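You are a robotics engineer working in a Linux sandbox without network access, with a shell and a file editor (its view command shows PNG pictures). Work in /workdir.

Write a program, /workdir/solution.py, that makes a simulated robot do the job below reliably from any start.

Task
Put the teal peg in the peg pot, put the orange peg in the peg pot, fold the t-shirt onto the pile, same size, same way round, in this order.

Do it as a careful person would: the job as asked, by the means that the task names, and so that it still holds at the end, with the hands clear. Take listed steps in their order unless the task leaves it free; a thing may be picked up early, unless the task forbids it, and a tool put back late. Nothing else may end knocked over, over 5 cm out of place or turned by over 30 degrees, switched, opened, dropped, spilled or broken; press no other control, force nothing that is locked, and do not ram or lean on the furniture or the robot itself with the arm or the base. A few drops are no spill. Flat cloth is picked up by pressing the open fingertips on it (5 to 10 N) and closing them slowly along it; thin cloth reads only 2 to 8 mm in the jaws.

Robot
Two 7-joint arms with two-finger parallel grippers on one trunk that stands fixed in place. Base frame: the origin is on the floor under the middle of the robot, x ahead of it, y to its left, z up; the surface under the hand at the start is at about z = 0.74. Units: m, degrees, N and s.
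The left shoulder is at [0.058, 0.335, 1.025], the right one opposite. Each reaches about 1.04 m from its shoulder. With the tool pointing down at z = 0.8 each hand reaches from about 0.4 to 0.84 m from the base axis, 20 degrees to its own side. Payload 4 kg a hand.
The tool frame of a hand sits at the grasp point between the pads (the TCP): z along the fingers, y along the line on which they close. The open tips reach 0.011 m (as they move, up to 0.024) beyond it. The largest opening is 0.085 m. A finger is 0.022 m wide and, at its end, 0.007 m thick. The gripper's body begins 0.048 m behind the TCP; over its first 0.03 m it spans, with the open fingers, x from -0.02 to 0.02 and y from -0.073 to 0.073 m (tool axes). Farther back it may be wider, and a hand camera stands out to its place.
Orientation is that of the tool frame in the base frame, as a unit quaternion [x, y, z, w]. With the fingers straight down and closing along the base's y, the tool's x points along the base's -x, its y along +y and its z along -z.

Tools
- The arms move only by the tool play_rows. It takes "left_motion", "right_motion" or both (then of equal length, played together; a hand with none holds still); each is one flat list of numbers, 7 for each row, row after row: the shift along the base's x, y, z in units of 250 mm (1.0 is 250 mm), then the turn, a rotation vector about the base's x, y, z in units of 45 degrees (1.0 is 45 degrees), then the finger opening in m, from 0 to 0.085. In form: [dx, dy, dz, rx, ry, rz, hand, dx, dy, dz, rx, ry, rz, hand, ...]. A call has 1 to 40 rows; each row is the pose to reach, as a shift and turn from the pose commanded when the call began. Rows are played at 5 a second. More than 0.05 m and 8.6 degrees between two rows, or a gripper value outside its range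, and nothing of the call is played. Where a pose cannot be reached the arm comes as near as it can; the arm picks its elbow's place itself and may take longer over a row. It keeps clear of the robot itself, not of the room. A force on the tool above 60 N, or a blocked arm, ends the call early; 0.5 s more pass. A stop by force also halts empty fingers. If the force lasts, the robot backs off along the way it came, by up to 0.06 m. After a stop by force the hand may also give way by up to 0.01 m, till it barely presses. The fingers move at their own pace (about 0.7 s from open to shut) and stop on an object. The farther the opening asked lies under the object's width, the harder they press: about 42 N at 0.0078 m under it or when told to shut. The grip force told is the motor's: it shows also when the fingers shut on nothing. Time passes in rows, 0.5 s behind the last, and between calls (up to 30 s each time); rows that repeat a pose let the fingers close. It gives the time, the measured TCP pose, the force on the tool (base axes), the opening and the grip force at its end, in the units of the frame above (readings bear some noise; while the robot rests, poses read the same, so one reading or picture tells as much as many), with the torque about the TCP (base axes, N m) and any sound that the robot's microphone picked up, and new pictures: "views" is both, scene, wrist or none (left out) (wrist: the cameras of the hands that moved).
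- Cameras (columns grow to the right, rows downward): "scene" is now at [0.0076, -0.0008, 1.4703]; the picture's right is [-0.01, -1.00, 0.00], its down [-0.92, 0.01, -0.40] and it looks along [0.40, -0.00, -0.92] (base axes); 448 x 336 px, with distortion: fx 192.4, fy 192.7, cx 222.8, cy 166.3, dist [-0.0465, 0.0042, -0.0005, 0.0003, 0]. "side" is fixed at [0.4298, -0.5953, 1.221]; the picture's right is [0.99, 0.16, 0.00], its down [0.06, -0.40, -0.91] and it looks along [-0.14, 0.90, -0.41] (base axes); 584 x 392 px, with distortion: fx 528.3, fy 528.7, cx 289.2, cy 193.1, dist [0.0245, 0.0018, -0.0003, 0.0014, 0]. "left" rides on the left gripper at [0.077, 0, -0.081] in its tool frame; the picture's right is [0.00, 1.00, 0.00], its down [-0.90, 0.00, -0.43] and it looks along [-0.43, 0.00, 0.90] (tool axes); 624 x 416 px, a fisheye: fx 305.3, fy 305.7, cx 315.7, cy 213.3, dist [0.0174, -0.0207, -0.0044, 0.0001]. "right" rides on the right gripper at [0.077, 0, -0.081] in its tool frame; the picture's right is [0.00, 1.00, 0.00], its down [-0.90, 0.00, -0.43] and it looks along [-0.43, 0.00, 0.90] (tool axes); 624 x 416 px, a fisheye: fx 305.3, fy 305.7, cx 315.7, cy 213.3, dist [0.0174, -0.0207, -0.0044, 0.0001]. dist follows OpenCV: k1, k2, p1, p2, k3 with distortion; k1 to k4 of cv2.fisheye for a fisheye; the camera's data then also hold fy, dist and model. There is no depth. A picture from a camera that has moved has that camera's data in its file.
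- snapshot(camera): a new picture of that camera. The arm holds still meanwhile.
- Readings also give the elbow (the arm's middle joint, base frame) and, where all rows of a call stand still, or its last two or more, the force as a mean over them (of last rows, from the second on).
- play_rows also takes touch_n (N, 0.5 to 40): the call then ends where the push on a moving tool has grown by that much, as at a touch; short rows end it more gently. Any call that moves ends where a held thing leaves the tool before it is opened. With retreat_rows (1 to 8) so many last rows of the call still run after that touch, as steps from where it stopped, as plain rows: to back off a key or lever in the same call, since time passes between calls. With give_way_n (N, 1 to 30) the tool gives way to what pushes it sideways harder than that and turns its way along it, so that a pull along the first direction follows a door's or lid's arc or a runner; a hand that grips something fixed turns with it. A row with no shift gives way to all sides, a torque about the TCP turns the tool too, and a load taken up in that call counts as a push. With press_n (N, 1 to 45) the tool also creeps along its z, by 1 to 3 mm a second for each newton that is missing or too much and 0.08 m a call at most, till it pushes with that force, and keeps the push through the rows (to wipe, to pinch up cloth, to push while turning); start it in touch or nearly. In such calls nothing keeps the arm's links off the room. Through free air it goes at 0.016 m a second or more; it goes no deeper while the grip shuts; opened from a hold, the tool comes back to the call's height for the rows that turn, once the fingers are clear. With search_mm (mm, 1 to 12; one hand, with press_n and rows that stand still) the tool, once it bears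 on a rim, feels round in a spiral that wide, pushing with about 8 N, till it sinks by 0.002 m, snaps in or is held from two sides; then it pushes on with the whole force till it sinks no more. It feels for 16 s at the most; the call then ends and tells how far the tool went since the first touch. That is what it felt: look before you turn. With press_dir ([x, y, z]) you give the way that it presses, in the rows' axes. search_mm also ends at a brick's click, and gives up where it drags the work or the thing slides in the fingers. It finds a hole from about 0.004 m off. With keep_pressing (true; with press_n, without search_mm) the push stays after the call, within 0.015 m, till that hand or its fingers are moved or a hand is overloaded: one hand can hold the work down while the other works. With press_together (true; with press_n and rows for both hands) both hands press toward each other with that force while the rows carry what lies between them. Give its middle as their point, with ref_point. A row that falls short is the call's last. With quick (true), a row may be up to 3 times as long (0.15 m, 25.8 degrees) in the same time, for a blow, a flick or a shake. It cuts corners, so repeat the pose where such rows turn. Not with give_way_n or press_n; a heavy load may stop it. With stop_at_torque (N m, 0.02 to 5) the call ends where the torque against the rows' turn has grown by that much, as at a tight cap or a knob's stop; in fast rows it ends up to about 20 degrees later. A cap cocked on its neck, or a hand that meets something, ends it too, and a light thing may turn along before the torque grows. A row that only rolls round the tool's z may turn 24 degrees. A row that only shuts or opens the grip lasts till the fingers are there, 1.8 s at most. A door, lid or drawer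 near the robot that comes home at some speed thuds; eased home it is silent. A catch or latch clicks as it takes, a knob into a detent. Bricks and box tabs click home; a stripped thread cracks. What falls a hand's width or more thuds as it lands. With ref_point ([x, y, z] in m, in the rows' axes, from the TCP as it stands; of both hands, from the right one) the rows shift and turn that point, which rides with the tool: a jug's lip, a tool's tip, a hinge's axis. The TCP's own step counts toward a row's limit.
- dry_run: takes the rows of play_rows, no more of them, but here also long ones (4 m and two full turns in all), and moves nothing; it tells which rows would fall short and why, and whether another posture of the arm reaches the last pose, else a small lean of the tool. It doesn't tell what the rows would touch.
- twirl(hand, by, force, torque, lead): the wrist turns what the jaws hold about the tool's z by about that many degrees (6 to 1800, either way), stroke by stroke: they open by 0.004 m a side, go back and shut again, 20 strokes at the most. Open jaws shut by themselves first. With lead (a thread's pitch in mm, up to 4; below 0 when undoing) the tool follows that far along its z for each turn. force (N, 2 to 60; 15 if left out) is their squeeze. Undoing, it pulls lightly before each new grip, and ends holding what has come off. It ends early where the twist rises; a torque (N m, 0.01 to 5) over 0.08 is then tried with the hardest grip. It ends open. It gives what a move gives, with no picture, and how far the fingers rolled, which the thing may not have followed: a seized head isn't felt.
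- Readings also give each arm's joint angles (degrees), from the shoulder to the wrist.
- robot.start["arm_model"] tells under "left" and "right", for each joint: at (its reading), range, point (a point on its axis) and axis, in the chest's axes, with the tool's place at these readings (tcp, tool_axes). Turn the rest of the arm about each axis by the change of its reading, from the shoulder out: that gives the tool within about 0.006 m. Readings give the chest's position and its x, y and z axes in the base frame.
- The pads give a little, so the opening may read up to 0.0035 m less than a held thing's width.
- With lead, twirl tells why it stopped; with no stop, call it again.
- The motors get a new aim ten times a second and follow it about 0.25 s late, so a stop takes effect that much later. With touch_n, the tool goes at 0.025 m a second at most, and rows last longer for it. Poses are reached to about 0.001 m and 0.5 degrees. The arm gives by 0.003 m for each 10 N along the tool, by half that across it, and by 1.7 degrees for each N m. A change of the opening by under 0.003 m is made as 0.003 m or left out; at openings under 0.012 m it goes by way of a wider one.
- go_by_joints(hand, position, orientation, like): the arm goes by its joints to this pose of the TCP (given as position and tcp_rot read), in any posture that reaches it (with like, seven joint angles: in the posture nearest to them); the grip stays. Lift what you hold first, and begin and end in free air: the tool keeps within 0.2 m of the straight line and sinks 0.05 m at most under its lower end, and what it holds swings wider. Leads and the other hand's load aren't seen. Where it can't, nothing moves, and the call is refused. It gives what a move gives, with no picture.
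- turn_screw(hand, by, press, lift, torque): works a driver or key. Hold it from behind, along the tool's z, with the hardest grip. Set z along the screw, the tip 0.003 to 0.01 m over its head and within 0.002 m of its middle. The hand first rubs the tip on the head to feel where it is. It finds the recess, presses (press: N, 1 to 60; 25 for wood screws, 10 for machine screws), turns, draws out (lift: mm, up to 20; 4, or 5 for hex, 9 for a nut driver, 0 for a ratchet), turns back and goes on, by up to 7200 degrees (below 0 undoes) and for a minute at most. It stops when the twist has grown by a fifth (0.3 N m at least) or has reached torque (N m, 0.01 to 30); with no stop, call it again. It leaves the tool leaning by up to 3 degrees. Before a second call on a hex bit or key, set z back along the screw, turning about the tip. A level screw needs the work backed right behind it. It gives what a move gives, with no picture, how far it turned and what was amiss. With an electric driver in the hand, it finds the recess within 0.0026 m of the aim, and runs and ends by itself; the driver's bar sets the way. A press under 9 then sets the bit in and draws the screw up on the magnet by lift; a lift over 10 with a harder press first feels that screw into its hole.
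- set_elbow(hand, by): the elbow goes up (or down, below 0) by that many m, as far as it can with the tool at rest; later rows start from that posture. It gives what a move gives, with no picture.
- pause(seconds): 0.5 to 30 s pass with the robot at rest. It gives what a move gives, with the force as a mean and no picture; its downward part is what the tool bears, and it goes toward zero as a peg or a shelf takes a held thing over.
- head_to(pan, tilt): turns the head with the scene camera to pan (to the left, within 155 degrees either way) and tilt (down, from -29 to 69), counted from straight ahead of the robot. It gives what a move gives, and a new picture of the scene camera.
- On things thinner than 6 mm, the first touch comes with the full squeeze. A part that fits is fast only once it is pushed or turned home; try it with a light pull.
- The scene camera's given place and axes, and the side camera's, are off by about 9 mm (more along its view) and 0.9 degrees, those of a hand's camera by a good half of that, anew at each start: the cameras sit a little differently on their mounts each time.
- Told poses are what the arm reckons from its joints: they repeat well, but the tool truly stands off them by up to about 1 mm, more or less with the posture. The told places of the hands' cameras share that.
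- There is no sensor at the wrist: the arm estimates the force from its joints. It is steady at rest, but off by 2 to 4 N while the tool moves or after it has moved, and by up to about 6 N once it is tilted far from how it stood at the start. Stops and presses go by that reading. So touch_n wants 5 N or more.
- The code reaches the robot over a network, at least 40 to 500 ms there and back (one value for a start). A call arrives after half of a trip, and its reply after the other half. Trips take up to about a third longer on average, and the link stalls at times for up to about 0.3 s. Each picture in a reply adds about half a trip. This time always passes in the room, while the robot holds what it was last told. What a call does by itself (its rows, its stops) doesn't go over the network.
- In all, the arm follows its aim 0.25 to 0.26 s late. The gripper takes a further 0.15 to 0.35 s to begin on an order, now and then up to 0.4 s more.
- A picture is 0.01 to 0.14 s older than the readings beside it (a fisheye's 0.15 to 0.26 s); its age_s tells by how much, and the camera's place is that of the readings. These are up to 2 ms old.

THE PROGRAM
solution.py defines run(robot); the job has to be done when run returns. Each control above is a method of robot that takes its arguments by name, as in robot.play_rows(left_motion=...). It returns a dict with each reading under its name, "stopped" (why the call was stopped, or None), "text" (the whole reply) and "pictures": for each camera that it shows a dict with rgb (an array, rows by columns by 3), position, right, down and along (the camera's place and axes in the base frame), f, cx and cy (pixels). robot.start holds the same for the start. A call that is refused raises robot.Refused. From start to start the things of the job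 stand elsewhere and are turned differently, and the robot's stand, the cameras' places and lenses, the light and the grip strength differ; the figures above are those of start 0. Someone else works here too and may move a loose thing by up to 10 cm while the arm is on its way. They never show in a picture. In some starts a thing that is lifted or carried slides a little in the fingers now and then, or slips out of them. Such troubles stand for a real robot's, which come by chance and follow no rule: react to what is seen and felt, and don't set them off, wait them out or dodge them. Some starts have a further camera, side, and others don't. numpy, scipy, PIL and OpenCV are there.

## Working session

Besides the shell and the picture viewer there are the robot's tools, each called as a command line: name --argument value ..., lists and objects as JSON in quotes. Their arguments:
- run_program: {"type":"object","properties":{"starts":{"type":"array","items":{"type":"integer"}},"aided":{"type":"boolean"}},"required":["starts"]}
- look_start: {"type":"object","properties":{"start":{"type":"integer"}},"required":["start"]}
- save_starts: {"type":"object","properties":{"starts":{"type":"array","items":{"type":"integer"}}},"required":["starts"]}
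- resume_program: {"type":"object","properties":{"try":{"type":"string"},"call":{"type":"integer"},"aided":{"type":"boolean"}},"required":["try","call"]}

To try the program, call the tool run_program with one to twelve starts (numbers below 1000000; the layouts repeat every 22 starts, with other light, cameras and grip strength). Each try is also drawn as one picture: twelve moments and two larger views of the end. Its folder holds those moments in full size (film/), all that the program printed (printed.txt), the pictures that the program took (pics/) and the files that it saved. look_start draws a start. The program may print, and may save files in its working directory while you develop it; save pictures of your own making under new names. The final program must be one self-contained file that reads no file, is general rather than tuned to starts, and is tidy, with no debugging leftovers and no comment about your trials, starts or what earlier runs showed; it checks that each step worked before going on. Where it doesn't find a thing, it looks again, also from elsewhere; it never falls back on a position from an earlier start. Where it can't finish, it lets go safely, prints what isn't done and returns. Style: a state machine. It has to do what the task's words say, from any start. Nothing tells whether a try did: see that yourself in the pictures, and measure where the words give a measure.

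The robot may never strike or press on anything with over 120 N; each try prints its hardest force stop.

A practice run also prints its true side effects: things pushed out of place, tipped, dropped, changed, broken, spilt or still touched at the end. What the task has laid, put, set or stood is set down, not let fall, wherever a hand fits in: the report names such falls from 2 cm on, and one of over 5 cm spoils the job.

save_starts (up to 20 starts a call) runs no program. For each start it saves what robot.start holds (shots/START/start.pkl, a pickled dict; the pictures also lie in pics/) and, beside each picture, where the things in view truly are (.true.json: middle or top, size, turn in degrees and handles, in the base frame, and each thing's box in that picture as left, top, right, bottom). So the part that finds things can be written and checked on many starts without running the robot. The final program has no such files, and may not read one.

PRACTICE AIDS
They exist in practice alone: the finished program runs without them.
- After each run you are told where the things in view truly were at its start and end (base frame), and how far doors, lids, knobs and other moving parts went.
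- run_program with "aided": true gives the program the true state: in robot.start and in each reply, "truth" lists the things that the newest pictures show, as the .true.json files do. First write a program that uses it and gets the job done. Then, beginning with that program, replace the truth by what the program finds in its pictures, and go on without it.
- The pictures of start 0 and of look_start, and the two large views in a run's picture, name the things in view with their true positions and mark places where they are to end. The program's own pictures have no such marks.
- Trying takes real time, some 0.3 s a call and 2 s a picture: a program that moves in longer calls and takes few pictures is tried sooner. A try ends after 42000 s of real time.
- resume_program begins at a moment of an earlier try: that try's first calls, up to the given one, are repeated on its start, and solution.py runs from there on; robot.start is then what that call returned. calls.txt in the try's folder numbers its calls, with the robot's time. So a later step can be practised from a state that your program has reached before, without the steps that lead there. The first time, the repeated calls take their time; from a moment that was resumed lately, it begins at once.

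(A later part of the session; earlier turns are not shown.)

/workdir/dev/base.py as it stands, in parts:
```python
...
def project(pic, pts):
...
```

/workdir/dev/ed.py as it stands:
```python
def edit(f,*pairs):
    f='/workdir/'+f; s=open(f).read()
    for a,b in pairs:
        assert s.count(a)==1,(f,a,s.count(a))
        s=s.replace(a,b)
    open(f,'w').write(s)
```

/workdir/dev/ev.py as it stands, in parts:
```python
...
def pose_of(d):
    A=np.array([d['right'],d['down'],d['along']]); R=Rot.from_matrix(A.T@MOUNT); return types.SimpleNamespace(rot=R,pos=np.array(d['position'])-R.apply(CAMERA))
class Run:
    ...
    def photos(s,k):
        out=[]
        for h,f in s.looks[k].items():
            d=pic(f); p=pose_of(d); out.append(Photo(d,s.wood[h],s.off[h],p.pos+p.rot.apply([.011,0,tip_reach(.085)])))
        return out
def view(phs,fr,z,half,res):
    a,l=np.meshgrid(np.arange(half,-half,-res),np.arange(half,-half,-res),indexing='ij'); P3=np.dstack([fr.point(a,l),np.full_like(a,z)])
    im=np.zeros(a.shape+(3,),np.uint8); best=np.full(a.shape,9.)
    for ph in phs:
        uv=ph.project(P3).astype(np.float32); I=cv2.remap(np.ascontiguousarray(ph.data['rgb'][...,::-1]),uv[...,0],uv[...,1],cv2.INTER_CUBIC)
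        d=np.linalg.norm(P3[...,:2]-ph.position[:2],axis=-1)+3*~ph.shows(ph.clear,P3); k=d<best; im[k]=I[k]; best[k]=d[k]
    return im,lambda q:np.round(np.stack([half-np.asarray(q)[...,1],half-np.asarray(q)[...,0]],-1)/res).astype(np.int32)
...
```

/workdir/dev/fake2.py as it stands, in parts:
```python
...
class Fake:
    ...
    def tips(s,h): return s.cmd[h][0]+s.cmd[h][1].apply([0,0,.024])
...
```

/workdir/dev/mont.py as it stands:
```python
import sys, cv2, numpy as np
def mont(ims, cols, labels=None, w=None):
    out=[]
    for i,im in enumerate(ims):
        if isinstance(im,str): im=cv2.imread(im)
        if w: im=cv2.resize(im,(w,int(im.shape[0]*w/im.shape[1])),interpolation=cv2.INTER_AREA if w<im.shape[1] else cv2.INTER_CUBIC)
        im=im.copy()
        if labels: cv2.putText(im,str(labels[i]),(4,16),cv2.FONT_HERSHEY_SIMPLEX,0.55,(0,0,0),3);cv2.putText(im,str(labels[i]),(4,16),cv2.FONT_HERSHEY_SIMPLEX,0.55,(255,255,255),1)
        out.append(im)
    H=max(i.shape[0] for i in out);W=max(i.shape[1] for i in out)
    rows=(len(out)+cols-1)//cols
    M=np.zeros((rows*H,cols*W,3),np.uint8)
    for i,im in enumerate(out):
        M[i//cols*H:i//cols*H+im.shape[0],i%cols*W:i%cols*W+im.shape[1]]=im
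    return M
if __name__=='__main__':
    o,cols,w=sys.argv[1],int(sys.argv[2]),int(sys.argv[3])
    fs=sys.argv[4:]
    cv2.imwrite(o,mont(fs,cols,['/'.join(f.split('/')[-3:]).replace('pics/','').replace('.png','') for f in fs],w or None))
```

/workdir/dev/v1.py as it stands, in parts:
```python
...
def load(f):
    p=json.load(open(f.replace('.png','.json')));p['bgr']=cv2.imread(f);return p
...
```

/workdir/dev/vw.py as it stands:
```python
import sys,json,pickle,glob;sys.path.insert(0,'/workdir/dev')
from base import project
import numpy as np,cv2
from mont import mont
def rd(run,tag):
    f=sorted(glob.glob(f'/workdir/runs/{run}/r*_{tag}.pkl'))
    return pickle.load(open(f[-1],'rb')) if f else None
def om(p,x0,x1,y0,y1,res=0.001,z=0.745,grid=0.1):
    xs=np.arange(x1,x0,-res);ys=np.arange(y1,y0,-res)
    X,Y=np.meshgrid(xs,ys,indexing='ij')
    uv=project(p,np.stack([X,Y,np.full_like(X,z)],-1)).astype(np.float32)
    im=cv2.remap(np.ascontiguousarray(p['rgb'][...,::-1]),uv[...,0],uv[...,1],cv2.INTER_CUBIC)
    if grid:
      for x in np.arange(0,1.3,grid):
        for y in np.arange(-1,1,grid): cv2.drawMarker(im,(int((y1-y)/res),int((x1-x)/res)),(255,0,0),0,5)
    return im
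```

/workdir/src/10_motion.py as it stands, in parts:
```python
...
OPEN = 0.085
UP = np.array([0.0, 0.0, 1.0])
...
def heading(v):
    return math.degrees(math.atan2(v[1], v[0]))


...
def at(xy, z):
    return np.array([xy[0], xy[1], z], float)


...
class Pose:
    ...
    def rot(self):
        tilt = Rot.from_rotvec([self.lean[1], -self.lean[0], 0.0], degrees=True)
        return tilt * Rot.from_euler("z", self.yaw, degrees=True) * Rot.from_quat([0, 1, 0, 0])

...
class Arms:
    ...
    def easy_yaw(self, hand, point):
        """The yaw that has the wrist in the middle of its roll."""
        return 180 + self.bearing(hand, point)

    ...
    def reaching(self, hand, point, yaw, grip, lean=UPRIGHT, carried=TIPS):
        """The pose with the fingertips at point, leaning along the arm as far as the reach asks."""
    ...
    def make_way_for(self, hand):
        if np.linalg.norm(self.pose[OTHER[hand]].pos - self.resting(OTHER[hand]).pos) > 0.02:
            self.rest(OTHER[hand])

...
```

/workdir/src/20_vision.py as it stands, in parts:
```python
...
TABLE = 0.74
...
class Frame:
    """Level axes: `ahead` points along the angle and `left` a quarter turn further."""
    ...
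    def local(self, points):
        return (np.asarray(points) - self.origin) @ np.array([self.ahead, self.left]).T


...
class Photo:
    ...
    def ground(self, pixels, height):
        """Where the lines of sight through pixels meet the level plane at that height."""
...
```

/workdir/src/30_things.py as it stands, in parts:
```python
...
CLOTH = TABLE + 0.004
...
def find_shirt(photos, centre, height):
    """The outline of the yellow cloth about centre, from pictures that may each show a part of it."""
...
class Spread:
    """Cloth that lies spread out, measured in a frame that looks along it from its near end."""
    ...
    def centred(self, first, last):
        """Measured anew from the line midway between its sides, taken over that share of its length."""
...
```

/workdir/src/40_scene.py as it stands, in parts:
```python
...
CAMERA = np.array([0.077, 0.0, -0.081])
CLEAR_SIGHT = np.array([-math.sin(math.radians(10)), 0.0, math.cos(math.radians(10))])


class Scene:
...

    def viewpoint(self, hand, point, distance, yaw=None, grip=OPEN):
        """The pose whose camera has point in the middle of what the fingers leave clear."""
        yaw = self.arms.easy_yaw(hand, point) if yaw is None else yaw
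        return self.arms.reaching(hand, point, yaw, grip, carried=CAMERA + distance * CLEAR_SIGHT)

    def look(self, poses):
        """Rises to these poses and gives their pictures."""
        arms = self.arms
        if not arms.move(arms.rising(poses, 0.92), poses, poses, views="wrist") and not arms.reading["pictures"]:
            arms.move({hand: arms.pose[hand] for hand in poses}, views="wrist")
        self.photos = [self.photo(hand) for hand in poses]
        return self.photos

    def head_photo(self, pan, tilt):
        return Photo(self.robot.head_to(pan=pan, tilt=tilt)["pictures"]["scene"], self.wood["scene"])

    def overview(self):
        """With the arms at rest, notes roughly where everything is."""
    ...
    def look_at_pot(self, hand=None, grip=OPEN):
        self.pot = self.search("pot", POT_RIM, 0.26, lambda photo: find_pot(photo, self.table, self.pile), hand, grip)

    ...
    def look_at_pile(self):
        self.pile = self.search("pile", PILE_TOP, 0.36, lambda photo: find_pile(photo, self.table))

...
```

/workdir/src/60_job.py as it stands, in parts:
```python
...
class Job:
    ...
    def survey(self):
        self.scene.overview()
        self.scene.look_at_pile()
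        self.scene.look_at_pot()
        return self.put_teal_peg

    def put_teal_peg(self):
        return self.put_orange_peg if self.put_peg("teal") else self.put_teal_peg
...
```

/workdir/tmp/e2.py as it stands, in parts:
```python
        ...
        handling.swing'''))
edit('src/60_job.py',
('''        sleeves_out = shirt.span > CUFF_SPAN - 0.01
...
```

View /workdir/tmp/a.png

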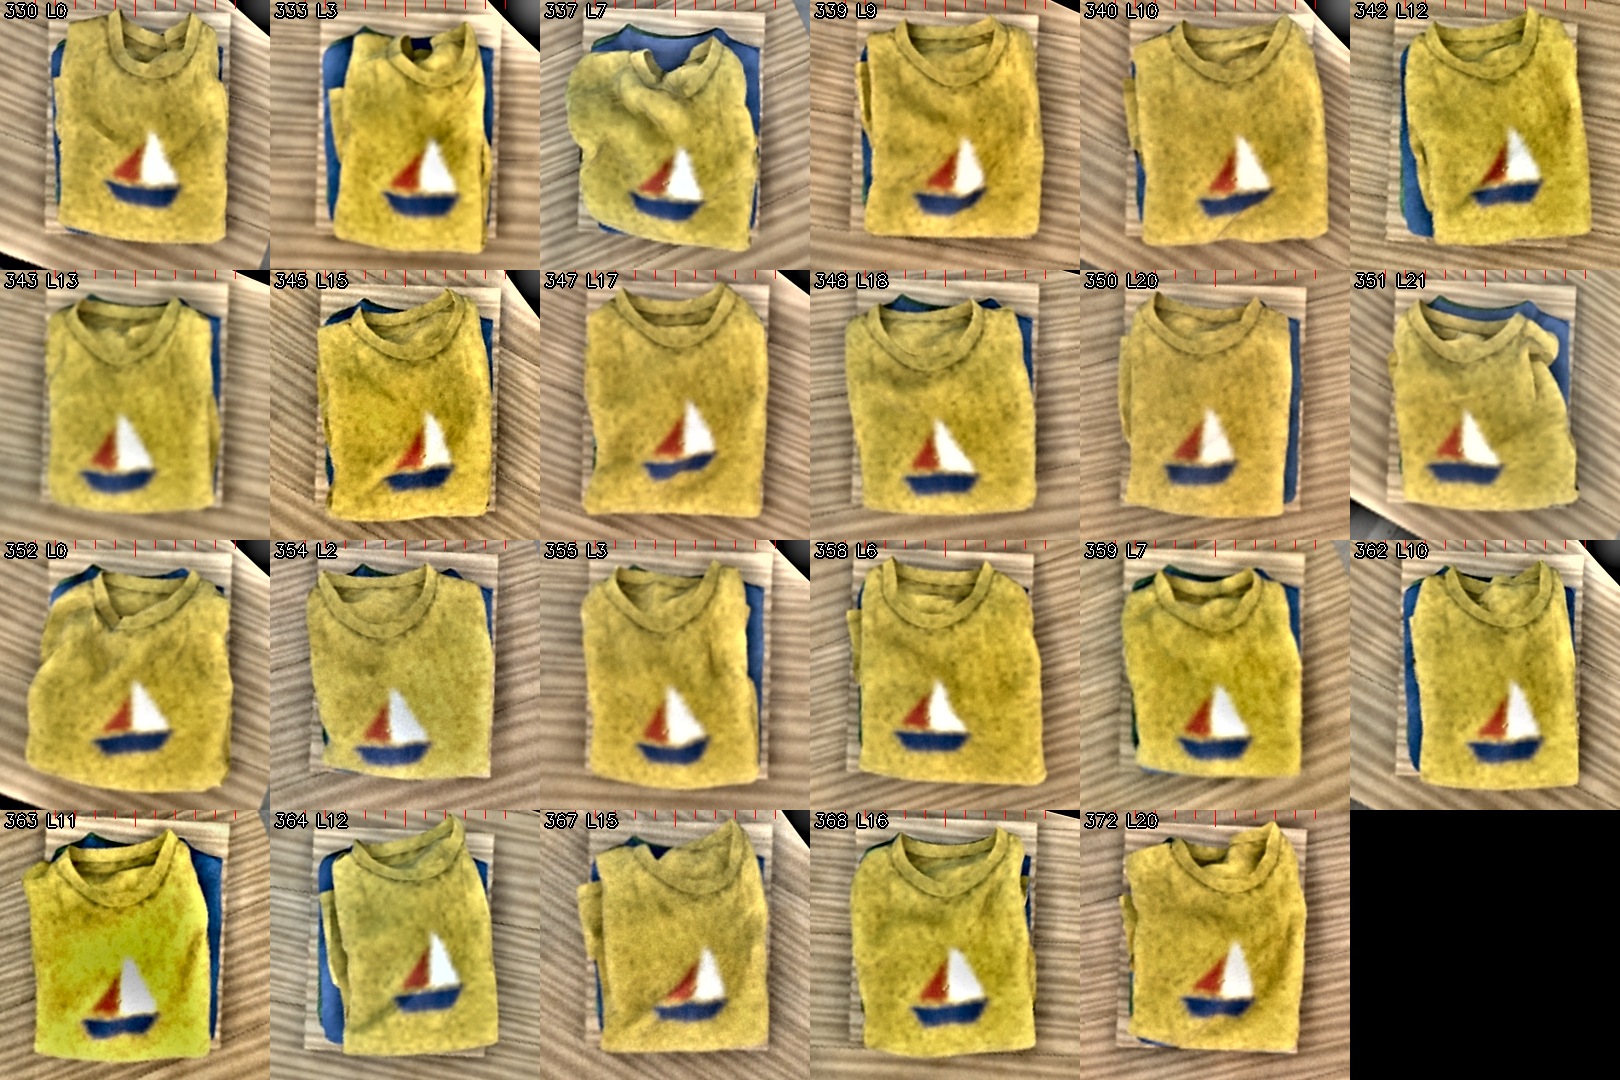

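```bash
cd /workdir; cat dev/fake2.py; ls shots | tr '\n' ' '; cat dev/lib.py; cat dev/ed.py
```

```text
# offline stand-in: kinematics + flat rendering + scripted cloth
import sys,pickle,json,os,copy,io,contextlib,traceback
sys.path.insert(0,'/workdir/dev')
import numpy as np,cv2
from scipy.spatial.transform import Rotation as Rot
from kin import Kin
from base import heap_frame
H=('left','right')
def u(a): return np.array([np.cos(np.radians(a)),np.sin(np.radians(a))])
def place(o,a,P): P=np.asarray(P,float); return np.asarray(o)[:2]+P[:,:1]*u(a)+P[:,1:]*u(a+90)
def rect(o,a,l,w): return place(o,a,[(l/2,w/2),(-l/2,w/2),(-l/2,-w/2),(l/2,-w/2)])
def sym(h): return h+[(a,-l) for a,l in h[::-1]]
HEAP=[(0.008,0.117),(-0.04,0.115),(-0.09,0.095),(-0.09,0.07),(-0.11,0.02),(-0.09,-0.04),(-0.05,-0.08),(0,-0.105),(0.033,-0.111),(0.1,-0.04),(0.11,0.02),(0.09,0.05),(0.015,0.06)]
LAY1=sym([(-0.2,0.155),(0,0.155),(-0.005,0.215),(0.02,0.21),(0.075,0.135),(0.11,0.045)])
FLAT=sym([(0,0.045),(0.012,0.06),(0.042,0.135),(0.13,0.226),(0.195,0.17),(0.185,0.155),(0.435,0.155)])
def segd(a,b,c,d):
    t=np.linspace(0,1,9)[:,None];P=a+(b-a)*t;v=d-c;s=np.clip((P-c)@v/max(v@v,1e-12),0,1)[:,None]
    return np.linalg.norm(P-c-s*v,axis=1).min()
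PILES=pickle.load(open('/workdir/tmp/world.pkl','rb'))
class Fake:
    class Refused(Exception): pass
    def __init__(s,n):
        s.start=pickle.load(open(f'/workdir/shots/{n}/start.pkl','rb')); s.W=copy.deepcopy(PILES[n%22])
        s.K={h:Kin(s.start,h) for h in H}; s.q={h:s.K[h].q0.copy() for h in H}
        s.cmd={h:(np.array(s.start[h+'_position']),Rot.from_quat(s.start[h+'_tcp_rot'])) for h in H}
        s.g={h:0.085 for h in H}; s.held={h:None for h in H}; s.t=0; s.stage=0; s.awake=0; s.calls=0; s.npics=0
        s.cloth=place(*s.W['heap'],HEAP); s.cz=0.744; s.rays={}; s.tag=''; s.stat={}; s.info={}; s.head=s.start['head pan, tilt']
    def worst(s,k,v):
        d=s.stat.setdefault(s.tag,{}); 
        if v<d.get(k,9e9): d[k]=v; s.info[s.tag,k]=f"(c{s.calls} "+' '.join(f'{np.round(s.cmd[h][0],2)}' if k!='lim' else f'{np.degrees(s.q[h]).round().astype(int)}' for h in H)+')'
    def caps(s,h):
        p,R,_,P=s.K[h].fk(s.q[h]); z=R[:,2]; w=s.g[h]/2+0.025
        return [(P[1],P[3],.046),(P[3],P[5],.046),(P[5],p-.12*z,.046),(p-.12*z,p-.07*z,.038),(p-.05*z+R[:,1]*(w-.01),p-.05*z-R[:,1]*(w-.01),.02),(p-.04*z,p+.012*z,.012),(p+R@[.077,0,-.09],p+R@[.04,0,-.1],.02)]
    def check(s):
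        C={h:s.caps(h) for h in H}
        s.worst('arms',min(segd(a,b,c,d)-r-r2 for a,b,r in C['left'] for c,d,r2 in C['right']))
        for h in H:
            s.worst('lim',np.degrees(np.minimum(s.q[h]-s.K[h].lim[:,0],s.K[h].lim[:,1]-s.q[h])[[0,1,2,4,5,6]].min()))
            s.worst('-j3',-abs(np.degrees(s.q[h][2])))
            for i,(a,b,r) in enumerate(C[h][2:]):
                P=np.linspace(a,b,5)
                if i!=3: s.worst('table',P[:,2].min()-r-0.74)
                for k,(l,w,top) in (('pot',(.12,.1,.786)),('pile',(.26,.21,.791))):
                    if i==3 and (k=='pot' and 'peg' in s.tag or k=='pile' and s.tag.startswith('st')): continue
                    o,an=s.W[k]; L=np.abs((P[:,:2]-o)@np.array([u(an),u(an+90)]).T)-[l/2,w/2]
                    v=np.linalg.norm(np.maximum(np.c_[L,P[:,2]-top],0),axis=1).min()-r; s.worst(k,v)
                    if v<.003 and os.environ.get('W'): sys.stderr.write(f'{s.tag} {h} cap{i} {k} {v:.3f} tcp {s.cmd[h][0].round(3)} z {s.cmd[h][1].apply([0,0,1]).round(2)} x {s.cmd[h][1].apply([1,0,0]).round(2)}\n')
    def tips(s,h): return s.cmd[h][0]+s.cmd[h][1].apply([0,0,.024])
    def reply(s,cams,text=''):
        r={'stopped':None,'text':text,'time_s':round(s.t,1),'pictures':{}}; s.calls+=1
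        for h in H:
            r[h+'_position']=s.cmd[h][0].tolist(); r[h+'_tcp_rot']=s.cmd[h][1].as_quat().tolist(); r[h+'_wrist_force']=[0,0,0];r[h+'_grasp_force']=0
            r[h+'_gripper_width']=s.g[h] if s.g[h]>0 or not s.held[h] else (0.007 if s.held[h][0]=='cloth' else 0.0187); r[h+'_joint angles']=np.degrees(s.q[h]).round(1).tolist()
        if os.environ.get('V'): sys.stderr.write(f"{s.tag[:14]:14s} "+' | '.join(f"{np.round(s.cmd[h][0],2)} {np.degrees(s.q[h]).round().astype(int)}" for h in H)+'\n')
        for c in cams: r['pictures'][c]=s.render(c); s.npics+=1
        return r
    def render(s,c):
        p=dict(s.start['pictures'][c])
        if c=='scene':
            A=Rot.from_euler('ZY',[s.head[0],s.head[1]],degrees=True).as_matrix(); p['right'],p['down'],p['along']=-A[:,1],-A[:,2],A[:,0]
        else:
            pos,R=s.cmd[c]; p['position']=pos+R.apply([.077,0,-.081]); p['right'],p['down'],p['along']=R.apply([[0,1,0],[-.9028,0,-.4301],[-.4301,0,.9028]])
        hh,ww=p['rgb'].shape[:2]
        if c not in s.rays:
            Km=np.array([[p['f'],0,p['cx']],[0,p['fy'],p['cy']],[0,0,1.]]);px=np.dstack(np.meshgrid(np.arange(ww),np.arange(hh))).reshape(-1,1,2).astype(float)
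            f=(cv2.fisheye.undistortPoints if p['model']=='fisheye' else cv2.undistortPoints)(px,Km,np.array(p['dist'],float))[:,0]; s.rays[c]=np.c_[np.clip(f,-10,10),np.ones(len(f))].astype(np.float32)
        d=s.rays[c]@np.array([p['right'],p['down'],p['along']],np.float32); d=d[:,:2]/np.minimum(d[:,2:],-0.05)
        im=np.full((hh,ww,3),115,np.uint8)
        def paint(poly,z,col):
            lo=poly.min(0)-.01;res=max(0.0007,np.ptp(poly,axis=0).max()/700);M=np.zeros(tuple((np.ptp(poly,axis=0)[::-1]/res+.02/res).astype(int)+2),np.uint8);cv2.fillPoly(M,[np.round((poly-lo)/res).astype(np.int32)],1)
            g=((np.array(p['position'][:2])-lo+d*(z-p['position'][2]))/res).astype(np.float32).reshape(hh,ww,2)
            im[cv2.remap(M,g[...,0],g[...,1],cv2.INTER_NEAREST)>0]=col
        W=s.W
        paint(rect(*W['table'],.8,1.2),.74,(184,160,123)); paint(rect(*W['mat'],.14,.24),.746,(110,125,140))
        paint(rect(*W['pile'],.218,.178),.782,(70,110,190)); paint(rect(W['pile'][0]-.07*u(W['pile'][1]),0,.03,.03),.791,(200,50,60))
        paint(rect(*W['pot'],.12,.1),.786,(170,25,35))
        for k,col in (('teal',(30,150,160)),('orange',(235,120,50))):
            if not any(v and v[0]==k for v in s.held.values()): paint(rect(*W[k],.076,.02),.753,col)
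        paint(s.cloth,s.cz,(215,190,55)); p['rgb']=im; return p
    def released(s,T):
        s.stage+=1
        if len(T)==2: m=(T['left']+T['right'])[:2]/2; d=T['left']-T['right']; a=np.degrees(np.arctan2(d[1],d[0]))-90
        t=s.tag
        if t=='spread_by_cuffs': s.cloth=place(m,a,LAY1); return
        if t in('turn_over','smooth_out','free_shoulders'): s.o=m-u(a)*(0.41 if t!='smooth_out' else 0.065); s.a=a; s.loc=np.array(FLAT)
        if t=='fold_left_side': s.loc[:,1]=np.minimum(s.loc[:,1],.095)
        if t=='fold_right_side': s.loc[:,1]=np.maximum(s.loc[:,1],-.095)
        if t.startswith('fold_across'):
            if (m-s.o)@u(s.a)>.229: s.loc[:,0]=np.where(s.loc[:,0]>.229,.229,.458-s.loc[:,0])
            else: s.loc[:,0]=np.minimum(s.loc[:,0],.229)
        if t.startswith('st'): s.cloth=rect(*s.W['pile'],.222,.185); s.cz=.797
        else: s.cloth=place(s.o,s.a,s.loc)
    def play_rows(s,views=None,**k):
        M={h:np.array(k[h+'_motion']).reshape(-1,7) for h in H if h+'_motion' in k}; n=len(list(M.values())[0]); assert 1<=n<=40 and all(len(m)==n for m in M.values())
        O=dict(s.cmd); text=''; stop=None
        for i in range(n):
            rel={}
            for h,m in M.items():
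                p=O[h][0]+m[i,:3]*.25; R=Rot.from_rotvec(m[i,3:6]*45,degrees=True)*O[h][1]
                d=np.linalg.norm(p-s.cmd[h][0]);a=np.degrees((R*s.cmd[h][1].inv()).magnitude()); assert d<=.05 and a<=8.6,(d,a)
                s.q[h],e,er=s.K[h].step(s.q[h],p,R.as_matrix()); s.cmd[h]=(p,R)
                s.worst('-err',-e)
                if m[i,6]==0 and s.g[h]>0:
                    t=s.tips(h)
                    for c in ('teal','orange'):
                        if np.linalg.norm(t[:2]-s.W[c][0])<.03: s.held[h]=(c,R.inv().apply(np.r_[s.W[c][0],.753]-p),R.inv().apply(np.r_[u(s.W[c][1]),0]))
                    if not s.held[h] and t[2]<.8 and cv2.pointPolygonTest(s.cloth.astype(np.float32),tuple(t[:2]),True)>-.013: s.held[h]=('cloth',)
                    s.t+=.7
                if m[i,6]>0 and s.held[h]:
                    if s.held[h][0]=='cloth': rel[h]=s.tips(h)
                    else: v=R.apply(s.held[h][2]); s.W[s.held[h][0]]=((p+R.apply(s.held[h][1]))[:2],np.degrees(np.arctan2(v[1],v[0])))
                    s.held[h]=None
                s.g[h]=m[i,6]
            if rel: s.released(rel); s.awake+=1.5
            s.check(); s.t+=.2
            if any(v and v[0]=='cloth' for v in s.held.values()): s.awake+=.2
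        s.t+=.75
        if any(v and v[0]=='cloth' for v in s.held.values()): s.awake+=1.1
        return s.reply({'wrist':list(M),'both':list(M)+['scene'],'scene':['scene'],None:[]}[views],text)
    def go_by_joints(s,hand,position,orientation,like):
        R=Rot.from_quat(orientation); s.q[hand]=s.K[hand].step(np.radians(like),np.array(position),R.as_matrix(),iters=30)[0]; s.cmd[hand]=(np.array(position),R); s.t+=4; s.worst('unwind',1)
        return s.reply([])
    def head_to(s,pan,tilt): s.head=(pan,tilt); s.t+=1.5; return s.reply(['scene'])
    def pause(s,seconds): s.t+=seconds; return s.reply([])
def one(n,patch):
    G={'__name__':'sol'}; import glob,types
    m=types.ModuleType('sol'); sys.modules['sol']=m; G=m.__dict__
    for f in sorted(glob.glob('/workdir/src/*.py')): exec(compile(open(f).read(),f,'exec'),G)
    G['Photo'].wood_tint=lambda *a:np.array([.137,-.256])
    G['mount_offset']=lambda *a:(np.zeros(3),0.5)
    G['log']=lambda *a:print(*a[:4]) if 'SHORT' in a[0] else None; G['TAG']=['']
    if patch: G.update(patch)
    if G.get('FORCE'):
        so=G['Job'].smooth_out; G['Job'].smooth_out=lambda j:(lambda r:j.free_shoulders if not j.visits[j.free_shoulders] else r)(so(j))
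    R=Fake(n); J=G['Job']; fl=G['Transfer'].flight
    G['Transfer'].flight=lambda t:(print('short',round(t.shortfall,3),'skew',t.skew),fl(t))[1]
    for name in [k for k,v in vars(J).items() if callable(v) and v.__code__.co_argcount==1 and k not in('run','__init__','not_done','first_ready')]:
        def w(f,name=name):
            def g(self): R.tag=name; return f(self)
            g.__name__=name; return g
        setattr(J,name,w(getattr(J,name)))
    o=io.StringIO()
    with contextlib.redirect_stdout(o):
        try: G['run'](R)
        except Exception: print(' '.join(traceback.format_exc().split()[-30:]))
    LIM={'arms':.02,'lim':6,'-j3':-110,'table':.004,'pot':.006,'pile':.006,'-err':-.003,'unwind':2}
    bad=[f"{t}:{k}={v:.3g}{R.info[t,k] if k!='unwind' else ''}" for t,d in R.stat.items() for k,v in d.items() if v<LIM[k] and k!='unwind' and not(t=='survey' and k in('unwind','-j3'))]
    return f"{n} stage {R.stage} t {R.t:.0f} awake {R.awake:.0f} calls {R.calls} pics {R.npics} {' '.join(bad)} | {o.getvalue().strip()[-600:]}"
if __name__=='__main__':
    from multiprocessing import Pool
    patch=eval(sys.argv[2]) if len(sys.argv)>2 else {}
    with Pool(2) as p:
        for l in p.starmap(one,[(n,patch) for n in eval(sys.argv[1])]): print(l)
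0 1 10 11 12 13 14 15 16 17 18 19 2 20 21 22 228 23 24 25 26 27 28 29 3 30 31 32 33 34 35 36 37 38 39 4 5 6 7 8 9 import sys,glob,pickle,json,time
sys.path.insert(0,'/workdir/dev')
for _f in sorted(glob.glob('/workdir/src/*.py')): exec(compile(open(_f).read(),_f,'exec'))
from vw import rd,om
from mont import mont
from base import heap_frame
np.set_printoptions(precision=3,suppress=True,linewidth=200)
class P_:
    def __init__(s,r,h): s.pos=np.array(r[h+'_position']); s.rot=Rot.from_quat(r[h+'_tcp_rot'])
def truth(r,name):
    for t in r.get('truth') or []:
        if name in t['name'] and 'centre' in t: return t

import functools,types
Photo.__init__.__defaults__=(np.array([0.14,-0.26]),)+Photo.__init__.__defaults__[1:]
def scene_of(start):
    rb=types.SimpleNamespace(start=start); return Scene(rb,Arms(rb))
@functools.lru_cache(None)
def woods(run): return scene_of(pickle.load(open(run+'/r000_start.pkl','rb'))).wood
def edit(f,*pairs):
    f='/workdir/'+f; s=open(f).read()
    for a,b in pairs:
        assert s.count(a)==1,(f,a,s.count(a))
        s=s.replace(a,b)
    open(f,'w').write(s)
```

```bash
cd /workdir; python - <<'E'
import sys; sys.path.insert(0,'/workdir/dev')
from lib import *
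W=pickle.load(open('/workdir/tmp/world.pkl','rb'))
for n in range(22):
    w=W[n]; t=Frame(np.array(w['table'][0][:2]),w['table'][1])
    print(n,'table',t.origin.round(2),round(t.angle),*[f"{k} {t.local(np.array(w[k][0][:2])).round(2)}" for k in ('pot','mat','heap','pile')])
E
```

```text
0 table [ 0.59 -0.04] 0 pot [-0.07  0.29] mat [-0.13  0.32] heap [-0.24  0.  ] pile [-0.2  -0.43]
1 table [ 0.61 -0.07] 0 pot [-0.03  0.24] mat [-0.09  0.22] heap [-0.14  0.04] pile [-0.07 -0.4 ]
2 table [ 0.67 -0.12] 0 pot [-0.05  0.29] mat [-0.11  0.28] heap [-0.19 -0.02] pile [-0.17 -0.42]
3 table [ 0.59 -0.25] 0 pot [-0.07  0.34] mat [-0.14  0.33] heap [-0.23 -0.02] pile [-0.23 -0.37]
4 table [ 0.64 -0.15] 0 pot [-0.03  0.33] mat [-0.09  0.33] heap [-0.11 -0.07] pile [-0.15 -0.4 ]
5 table [ 0.63 -0.04] 0 pot [-0.08  0.3 ] mat [-0.14  0.31] heap [-0.13  0.07] pile [-0.1  -0.38]
6 table [ 0.57 -0.08] 0 pot [-0.06  0.3 ] mat [-0.12  0.3 ] heap [-0.12  0.02] pile [-0.08 -0.4 ]
7 table [ 0.66 -0.14] 0 pot [-0.06  0.3 ] mat [-0.12  0.3 ] heap [-0.21  0.01] pile [-0.12 -0.42]
8 table [ 0.62 -0.07] 0 pot [-0.08  0.31] mat [-0.14  0.3 ] heap [-0.21 -0.02] pile [-0.07 -0.43]
9 table [ 0.76 -0.17] 0 pot [-0.04  0.27] mat [-0.11  0.27] heap [-0.07 -0.01] pile [-0.11 -0.39]
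10 table [ 0.74 -0.15] 0 pot [-0.02  0.33] mat [-0.09  0.33] heap [-0.11 -0.03] pile [-0.19 -0.38]
11 table [ 0.6  -0.28] 0 pot [-0.03  0.36] mat [-0.09  0.38] heap [-0.1   0.05] pile [-0.1  -0.42]
12 table [ 0.81 -0.08] 0 pot [-0.07  0.24] mat [-0.14  0.26] heap [-0.16  0.05] pile [ 0.   -0.46]
13 table [ 0.72 -0.09] 0 pot [-0.03  0.22] mat [-0.09  0.25] heap [-0.18 -0.03] pile [-0.17 -0.39]
14 table [0.8  0.45] 46 pot [-0.09  0.21] mat [-0.13  0.27] heap [-0.12 -0.01] pile [-0.12 -0.32]
15 table [ 0.72 -0.18] 0 pot [-0.07  0.26] mat [-0.13  0.27] heap [-0.12 -0.06] pile [-0.09 -0.42]
16 table [ 0.71 -0.1 ] 0 pot [-0.03  0.22] mat [-0.08  0.24] heap [-0.21  0.03] pile [-0.11 -0.42]
17 table [ 0.76 -0.13] 0 pot [-0.05  0.25] mat [-0.12  0.26] heap [-0.18  0.01] pile [-0.11 -0.41]
18 table [ 0.56 -0.14] 0 pot [-0.25  0.24] mat [-0.09  0.27] heap [-0.08 -0.02] pile [-0.15 -0.42]
19 table [ 0.61 -0.11] 0 pot [-0.02  0.31] mat [-0.08  0.33] heap [-0.15 -0.1 ] pile [-0.06 -0.39]
20 table [ 0.76 -0.15] 0 pot [-0.03  0.32] mat [-0.09  0.34] heap [-0.13 -0.06] pile [-0.07 -0.38]
21 table [0.77 0.29] 0 pot [0.01 0.38] mat [-0.05  0.39] heap [-0.13 -0.05] pile [-0.19 -0.43]
```

```bash
cd /workdir; python - <<'E'
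import sys; sys.path.insert(0,'dev')
from ed import edit
edit('src/40_scene.py',
('''CLEAR_SIGHT = np.array([-math.sin(math.radians(10)), 0.0, math.cos(math.radians(10))])
''','''# Lines of sight in the tool frame: through the middle of what the fingers leave clear, and between their tips.
CLEAR_SIGHT, PAST_FINGERTIPS = Rot.from_euler("y", [[-10], [-40]], degrees=True).apply(UP)
'''),
('''    def viewpoint(self, hand, point, distance, yaw=None, grip=OPEN):
        """The pose whose camera has point in the middle of what the fingers leave clear."""
        yaw = self.arms.easy_yaw(hand, point) if yaw is None else yaw
        return self.arms.reaching(hand, point, yaw, grip, carried=CAMERA + distance * CLEAR_SIGHT)
''','''    def viewpoint(self, hand, point, distance, yaw=None, grip=OPEN, sight=CLEAR_SIGHT):
        """The pose whose camera has point at that distance along a line of sight."""
        yaw = self.arms.easy_yaw(hand, point) if yaw is None else yaw
        return self.arms.reaching(hand, point, yaw, grip, carried=CAMERA + distance * sight)
'''),
('''    def head_photo(self, pan, tilt):''','''    def calibrate(self, hand):
        """Shows a hand's camera its fingertips against the middle of the table, till they stand out clearly."""
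        self.arms.make_way_for(hand)
        for ahead in (0.0, 0.1, -0.1):
            point = at(self.table.frame.point(ahead, 0), TABLE)
            with suppress(Stuck):
                self.look({hand: self.viewpoint(hand, point, 0.3, sight=PAST_FINGERTIPS)})
            if self.clarity[hand] > 0.25:
                break

    def head_photo(self, pan, tilt):'''))
edit('src/60_job.py',
('''        self.scene.overview()
        self.scene.look_at_pile()
        self.scene.look_at_pot()
''','''        self.scene.overview()
        self.scene.calibrate("right")
        self.scene.look_at_pile()
        self.scene.calibrate("left")
        self.scene.look_at_pot()
'''))
E
python - <<'E'
import sys; sys.path.insert(0,'/workdir/dev')
from lib import *
print(CLEAR_SIGHT,PAST_FINGERTIPS)
E
python dev/fake2.py "range(22)" | cut -c1-330
```

```text
[-0.174  0.     0.985] [-0.643  0.     0.766]
0 stage 7 t 269 awake 83 calls 99 pics 26  | short 0.0 skew 20
1 stage 7 t 265 awake 83 calls 98 pics 26  | short 0.0 skew 20
2 stage 7 t 269 awake 83 calls 99 pics 26  | short 0.0 skew 20
3 stage 7 t 275 awake 83 calls 100 pics 26 fold_left_side:-err=-0.158(c66 [ 0.52 -0.1   1.02] [ 0.53 -0.34  1.02]) fold_left_side:lim=0(c66 [  41   50   -7   37    8   90 -127] [  39   66  118  104  119 -109 -175]) fold_left_side:-j3=-123(c66 [ 0.52 -0.1   1.02] [ 0.53 -0.34  1.02]) | short 0.0 skew 20
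4 stage 7 t 270 awake 83 calls 98 pics 26  | short 0.0 skew 20
5 stage 7 t 265 awake 82 calls 97 pics 26 put_teal_peg:pot=0.00461(c16 [0.55 0.27 0.77] [ 0.35 -0.52  1.06]) | short 0.0 skew 20
6 stage 7 t 271 awake 83 calls 100 pics 26 put_orange_peg:lim=3.56(c22 [  38   33  -13  138   47   26 -171] [-38   6  -5  98   1  76   0]) | short 0.0 skew 20
7 stage 7 t 270 awake 83 calls 99 pics 26  | short 0.0 skew 20
8 stage 7 t 270 awake 83 calls 99 pics 26  | short 0.0 skew 20
9 stage 7 t 274 awake 82 calls 99 pics 26  | short 0.0 skew 20
10 stage 7 t 271 awake 84 calls 98 pics 26  | short 0.0 skew 20
11 stage 8 t 286 awake 89 calls 103 pics 26  | short 0.044 skew 30
12 stage 8 t 284 awake 90 calls 100 pics 26  | short 0.072 skew 30
13 stage 7 t 267 awake 83 calls 97 pics 26  | short 0.0 skew 20
14 stage 0 t 75 awake 0 calls 32 pics 11  | Giving up: the right hand can't reach [0.82 0.35 0.74]
Not done: the t-shirt isn't folded neatly on the pile
15 stage 8 t 286 awake 89 calls 103 pics 26  | short 0.02 skew 20
16 stage 7 t 267 awake 82 calls 97 pics 26  | short 0.0 skew 20
17 stage 7 t 278 awake 82 calls 99 pics 26  | short 0.0 skew 20
18 stage 7 t 275 awake 83 calls 99 pics 26  | short 0.0 skew 20
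19 stage 7 t 270 awake 83 calls 99 pics 26  | short 0.0 skew 20
20 stage 7 t 272 awake 83 calls 98 pics 26  | short 0.0 skew 30
21 stage 7 t 278 awake 83 calls 98 pics 26  | short 0.0 skew 20
```

```bash
cd /workdir; sed 's#/workdir/src/\*#/workdir/old/src_024/*#' dev/fake2.py > dev/fake2_old.py; python dev/fake2_old.py "[3,25]" | cut -c1-330; python dev/fake2.py "[25]" | cut -c1-330; V=1 python dev/fake2.py "[3]" 2>&1 | sed -n 58,76p;  grep -n "fold_left_side" runs/023_start355/log.txt | cut -c1-250
```

```text
3 stage 7 t 266 awake 83 calls 98 pics 24  | short 0.0 skew 20
25 stage 7 t 266 awake 82 calls 98 pics 24  | short 0.0 skew 20
25 stage 7 t 274 awake 82 calls 100 pics 26 fold_left_side:-err=-0.155(c66 [ 0.52 -0.1   1.02] [ 0.53 -0.34  1.02]) fold_left_side:lim=1.95(c66 [  41   48   -6   38    5   94 -137] [  33   71  128  112  123 -115 -173]) fold_left_side:-j3=-128(c66 [ 0.52 -0.1   1.02] [ 0.53 -0.34  1.02]) | short 0.0 skew 20
fold_left_side [0.35 0.52 1.06] [-33   6   1  98   0  76   1] | [ 0.42 -0.02  0.76] [ 21  48 -31 101  36  41 -29]
fold_left_side [0.35 0.52 1.06] [-33   6   1  98   0  76   1] | [ 0.42 -0.02  0.76] [ 21  49 -31 101  36  41 -29]
fold_left_side [0.35 0.52 1.06] [-33   6   1  98   0  76   1] | [ 0.41 -0.03  0.77] [ 63  44  33 137  37 -37 -40]
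fold_left_side [ 0.7  -0.07  0.8 ] [ 33  65 -12  48  29  55 -54] | [ 0.41 -0.03  0.77] [ 63  44  33 137  37 -37 -40]
fold_left_side [ 0.7  -0.07  0.77] [ 33  67 -12  49  30  52 -55] | [ 0.41 -0.03  0.77] [ 63  44  33 137  37 -37 -40]
fold_left_side [ 0.7  -0.07  0.76] [ 33  67 -12  49  30  52 -55] | [ 0.41 -0.03  0.77] [ 63  44  33 137  37 -37 -40]
fold_left_side [ 0.71 -0.17  0.77] [ 40  75 -11  32  30  56 -57] | [ 0.43 -0.24  0.77] [  28   35   26  128  118  -23 -145]
fold_left_side [ 0.71 -0.2   0.82] [ 43  72 -10  32  31  54 -60] | [ 0.43 -0.27  0.83] [  31   28   37  127  132  -32 -154]
fold_left_side [ 0.71 -0.2   0.92] [ 43  63 -10  35  31  55 -59] | [ 0.42 -0.33  0.86] [  5  18  21 130 138 -31 -87]
fold_left_side [ 0.52 -0.1   1.02] [  41   49   -6   37    5   94 -137] | [ 0.53 -0.34  1.02] [  34   68  123  113  123 -109 -175]
fold_right_sid [ 0.52 -0.1   1.02] [  41   49   -6   37    5   94 -137] | [ 0.35 -0.52  1.06] [-33   6   1  98   0  76   0]
fold_right_sid [ 0.52 -0.1   1.02] [  41   49   -6   37    5   94 -137] | [ 0.35 -0.52  1.06] [-33   6   1  98   0  76   0]
fold_right_sid [ 0.43 -0.42  0.8 ] [ 66  74 -16  32  39  52 -47] | [ 0.35 -0.52  1.06] [-33   6   1  98   0  76   0]
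fold_right_sid [ 0.43 -0.42  0.77] [ 66  76 -16  33  39  50 -49] | [ 0.35 -0.52  1.06] [-33   6   1  98   0  76   0]
fold_right_sid [ 0.43 -0.42  0.76] [ 66  76 -16  33  39  50 -49] | [ 0.35 -0.52  1.06] [-33   6   1  98   0  76   0]
fold_right_sid [ 0.43 -0.42  0.77] [ 66  74 -14  37  41  47 -52] | [ 0.35 -0.52  1.06] [-33   6   1  98   0  76   0]
fold_right_sid [ 0.43 -0.42  0.77] [ 66  74 -14  37  41  47 -52] | [ 0.71 -0.36  0.8 ] [-8 49 -8 84  9 27 -1]
fold_right_sid [ 0.43 -0.42  0.77] [ 66  74 -14  37  41  47 -52] | [ 0.71 -0.36  0.77] [-8 52 -8 85  9 24 -1]
fold_right_sid [ 0.43 -0.42  0.77] [ 66  74 -14  37  41  47 -52] | [ 0.71 -0.36  0.76] [-8 53 -8 85  9 23 -1]
105:== fold_left_side
106:62 [+2086] fold_left_side unwind<rest go_by_joints n0 t180.0  | l [0.35, 0.52, 1.06] F[-1.3, -2.0, -2.1] w0.0853 j[-32, 6, 1, 98, 0, 76, 1] | r [0.542, -0.329, 1.018] F[-0.9, 0.8, -2.7] w0.0853 j[-4, 25, -6, 80, 3, 75, -87]
107:63 [+2089] fold_left_side rest<make_way_for play_rows n2 t181.0  | l [0.35, 0.52, 1.06] F[-3.4, -1.0, -2.4] w0.0853 j[-32, 6, 2, 98, 0, 76, 2]
108:64 [+2103] fold_left_side pinch<pinch play_rows n18 t185.2  | r [0.435, -0.03, 0.793] F[0.1, 0.3, -0.4] w0.03 j[18, 46, -33, 97, 32, 46, -20]
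109:65 [+2128] fold_left_side pinch<pinch play_rows n2 t186.1  | r [0.435, -0.03, 0.767] F[-0.2, -0.1, 9.5] w0.03 j[19, 49, -31, 98, 34, 43, -22]
110:66 [+2341] fold_left_side pinch<pinch play_rows n2 t191.9  | r [0.437, -0.03, 0.768] F[2.0, 0.0, 7.3] w0.004 j[19, 49, -31, 98, 34, 43, -22]
111:    PINCH {'tag': 'fold_left_side', 'call': 64, 'hands': {'right': ([0.4354, -0.0303, 0.7385], 225.4, 0.03, 0.004)}}
112:67 [+2437] fold_left_side fold_side<fold_left_side play_rows n7 t194.0  | r [0.426, -0.04, 0.772] F[0.5, 1.6, -0.6] w0.0036 j[46, 43, 18, 137, 28, -38, -20]
113:68 [+2558] fold_left_side pinch<pinch play_rows n19 t198.6  | l [0.703, -0.047, 0.794] F[-2.0, -0.2, -0.8] w0.03 j[32, 64, -8, 51, 26, 53, -54]
114:69 [+2595] fold_left_side pinch<pinch play_rows n2 t199.6  | l [0.703, -0.047, 0.767] F[0.1, -0.1, 2.1] w0.03 j[32, 66, -9, 52, 28, 50, -56]
115:70 [+2780] fold_left_side pinch<pinch play_rows n2 t205.3  | l [0.704, -0.048, 0.767] F[-2.5, -0.3, 4.4] w0.0036 j[32, 66, -9, 52, 28, 50, -56]
116:    PINCH {'tag': 'fold_left_side', 'call': 68, 'hands': {'left': ([0.7107, -0.0461, 0.7423], 185.4, 0.03, 0.0036)}}
117:71 [+2892] fold_left_side carry<carry play_rows n12 t208.4  | l [0.715, -0.147, 0.772] F[-0.6, 0.1, 1.5] w0.0036 j[40, 74, -8, 33, 27, 55, -58] | r [0.454, -0.222, 0.775] F[-1.0, 1.1, 0.9] w0.0032 j[-8, 38, -26, 122, 36, 16, -60]
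118:72 [+2986] fold_left_side release<fold_side play_rows n6 t211.0  | l [0.717, -0.185, 0.822] F[-0.3, 0.2, -0.6] w0.0296 j[42, 71, -6, 34, 28, 53, -61] | r [0.457, -0.251, 0.827] F[0.3, -0.6, -0.7] w0.0304 j[-22, 34, -39, 120, 32, 27, -53]
119:73 [+3002] fold_left_side fold_side<fold_left_side play_rows n8 t213.1  | l [0.716, -0.185, 0.919] F[-1.2, -1.0, 1.4] w0.0296 j[42, 62, -6, 36, 27, 55, -59] | r [0.448, -0.323, 0.864] F[0.7, 0.0, 0.0] w0.0304 j[-57, 40, -67, 123, 46, 33, 7]
120:74 [+3022] fold_left_side look<spread play_rows n20 t217.7  | l [0.53, -0.089, 1.018] F[-2.1, 0.0, 0.6] w0.0853 j[41, 48, -3, 38, 2, 93, -136] | r [0.551, -0.329, 1.018] F[-0.5, 1.6, -0.6] w0.0848 j[-20, 30, -34, 77, 16, 78, -98]
```

```bash
cd /workdir; cat > dev/tops0.py <<'E'
# the packet on the table, from the left and right camera, contrast raised
import sys; sys.path.insert(0,'/workdir/dev')
from ev import *
from multiprocessing import Pool
def enh(im):
    g=cv2.cvtColor(im,cv2.COLOR_BGR2LAB).astype(np.float32); L=g[...,0]; L[:]=np.clip(165+(L-cv2.GaussianBlur(L,(0,0),20))*2,0,255); return cv2.cvtColor(g.astype(np.uint8),cv2.COLOR_LAB2BGR)
def one(key):
    R=Run(*key); two=[k for k in R.looks if k and len(R.looks[k])==2]
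    if not two: return None
    phs=R.photos(two[-1])
    g=[p.ground([p.project(pose_of(p.data).pos+pose_of(p.data).rot.apply(CAMERA+.36*CLEAR_SIGHT))],CLOTH)[0] for p in phs]
    s=Spread(find_shirt(phs,np.mean(g,0),CLOTH),Frame(np.mean(g,0),heading(g[0]-g[1])-90)).centred(.15,.8); fr=Frame(s.frame.point(.11,0),s.frame.angle)
    return enh(view(phs,fr,.76,.135,.001)[0])
if __name__=='__main__':
    keys=[(b,int(d.split('start')[-1])) for b in sys.argv[1].split(',') for d in sorted(glob.glob(f'/workdir/runs/{b}_start*'))]
    with Pool(2) as p: out=[(im,f'{k[1]} L{k[1]%22}') for k,im in zip(keys,p.map(one,keys)) if im is not None]
    cv2.imwrite('/workdir/tmp/a.png',mont([o[0] for o in out],6,[o[1] for o in out]))
E
python dev/tops0.py 024,025; cp tmp/a.png tmp/b.png; python dev/tops.py 024,025
```

```text
multiprocessing.pool.RemoteTraceback: 
"""
Traceback (most recent call last):
  File "/workdir/dev/tops0.py", line 8, in one
    R=Run(*key); two=[k for k in R.looks if k and len(R.looks[k])==2]
  File "/workdir/dev/ev.py", line 22, in __init__
    s.off[h]=max(c,key=lambda t:t[1])[0]
             ~~~^^^^^^^^^^^^^^^^^^^^^
ValueError: max() iterable argument is empty
"""

The above exception was the direct cause of the following exception:

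Traceback (most recent call last):
  File "/workdir/dev/tops0.py", line 16, in <module>
    with Pool(2) as p: out=[(im,f'{k[1]} L{k[1]%22}') for k,im in zip(keys,p.map(one,keys)) if im is not None]
                                                                           ~~~~~^^^^^^^^^^
ValueError: max() iterable argument is empty
multiprocessing.pool.RemoteTraceback: 
"""
Traceback (most recent call last):
  File "/workdir/dev/tops.py", line 6, in one
    R=Run(*key); two=[k for k in R.looks if k and len(R.looks[k])==2]; pile=None
  File "/workdir/dev/ev.py", line 22, in __init__
    s.off[h]=max(c,key=lambda t:t[1])[0]
             ~~~^^^^^^^^^^^^^^^^^^^^^
ValueError: max() iterable argument is empty
"""

The above exception was the direct cause of the following exception:

Traceback (most recent call last):
  File "/workdir/dev/tops.py", line 18, in <module>
    with Pool(2) as p: out=[(im,f'{k[1]} L{k[1]%22}') for k,im in zip(keys,p.map(one,keys)) if im is not None]
                                                                           ~~~~~^^^^^^^^^^
ValueError: max() iterable argument is empty
```

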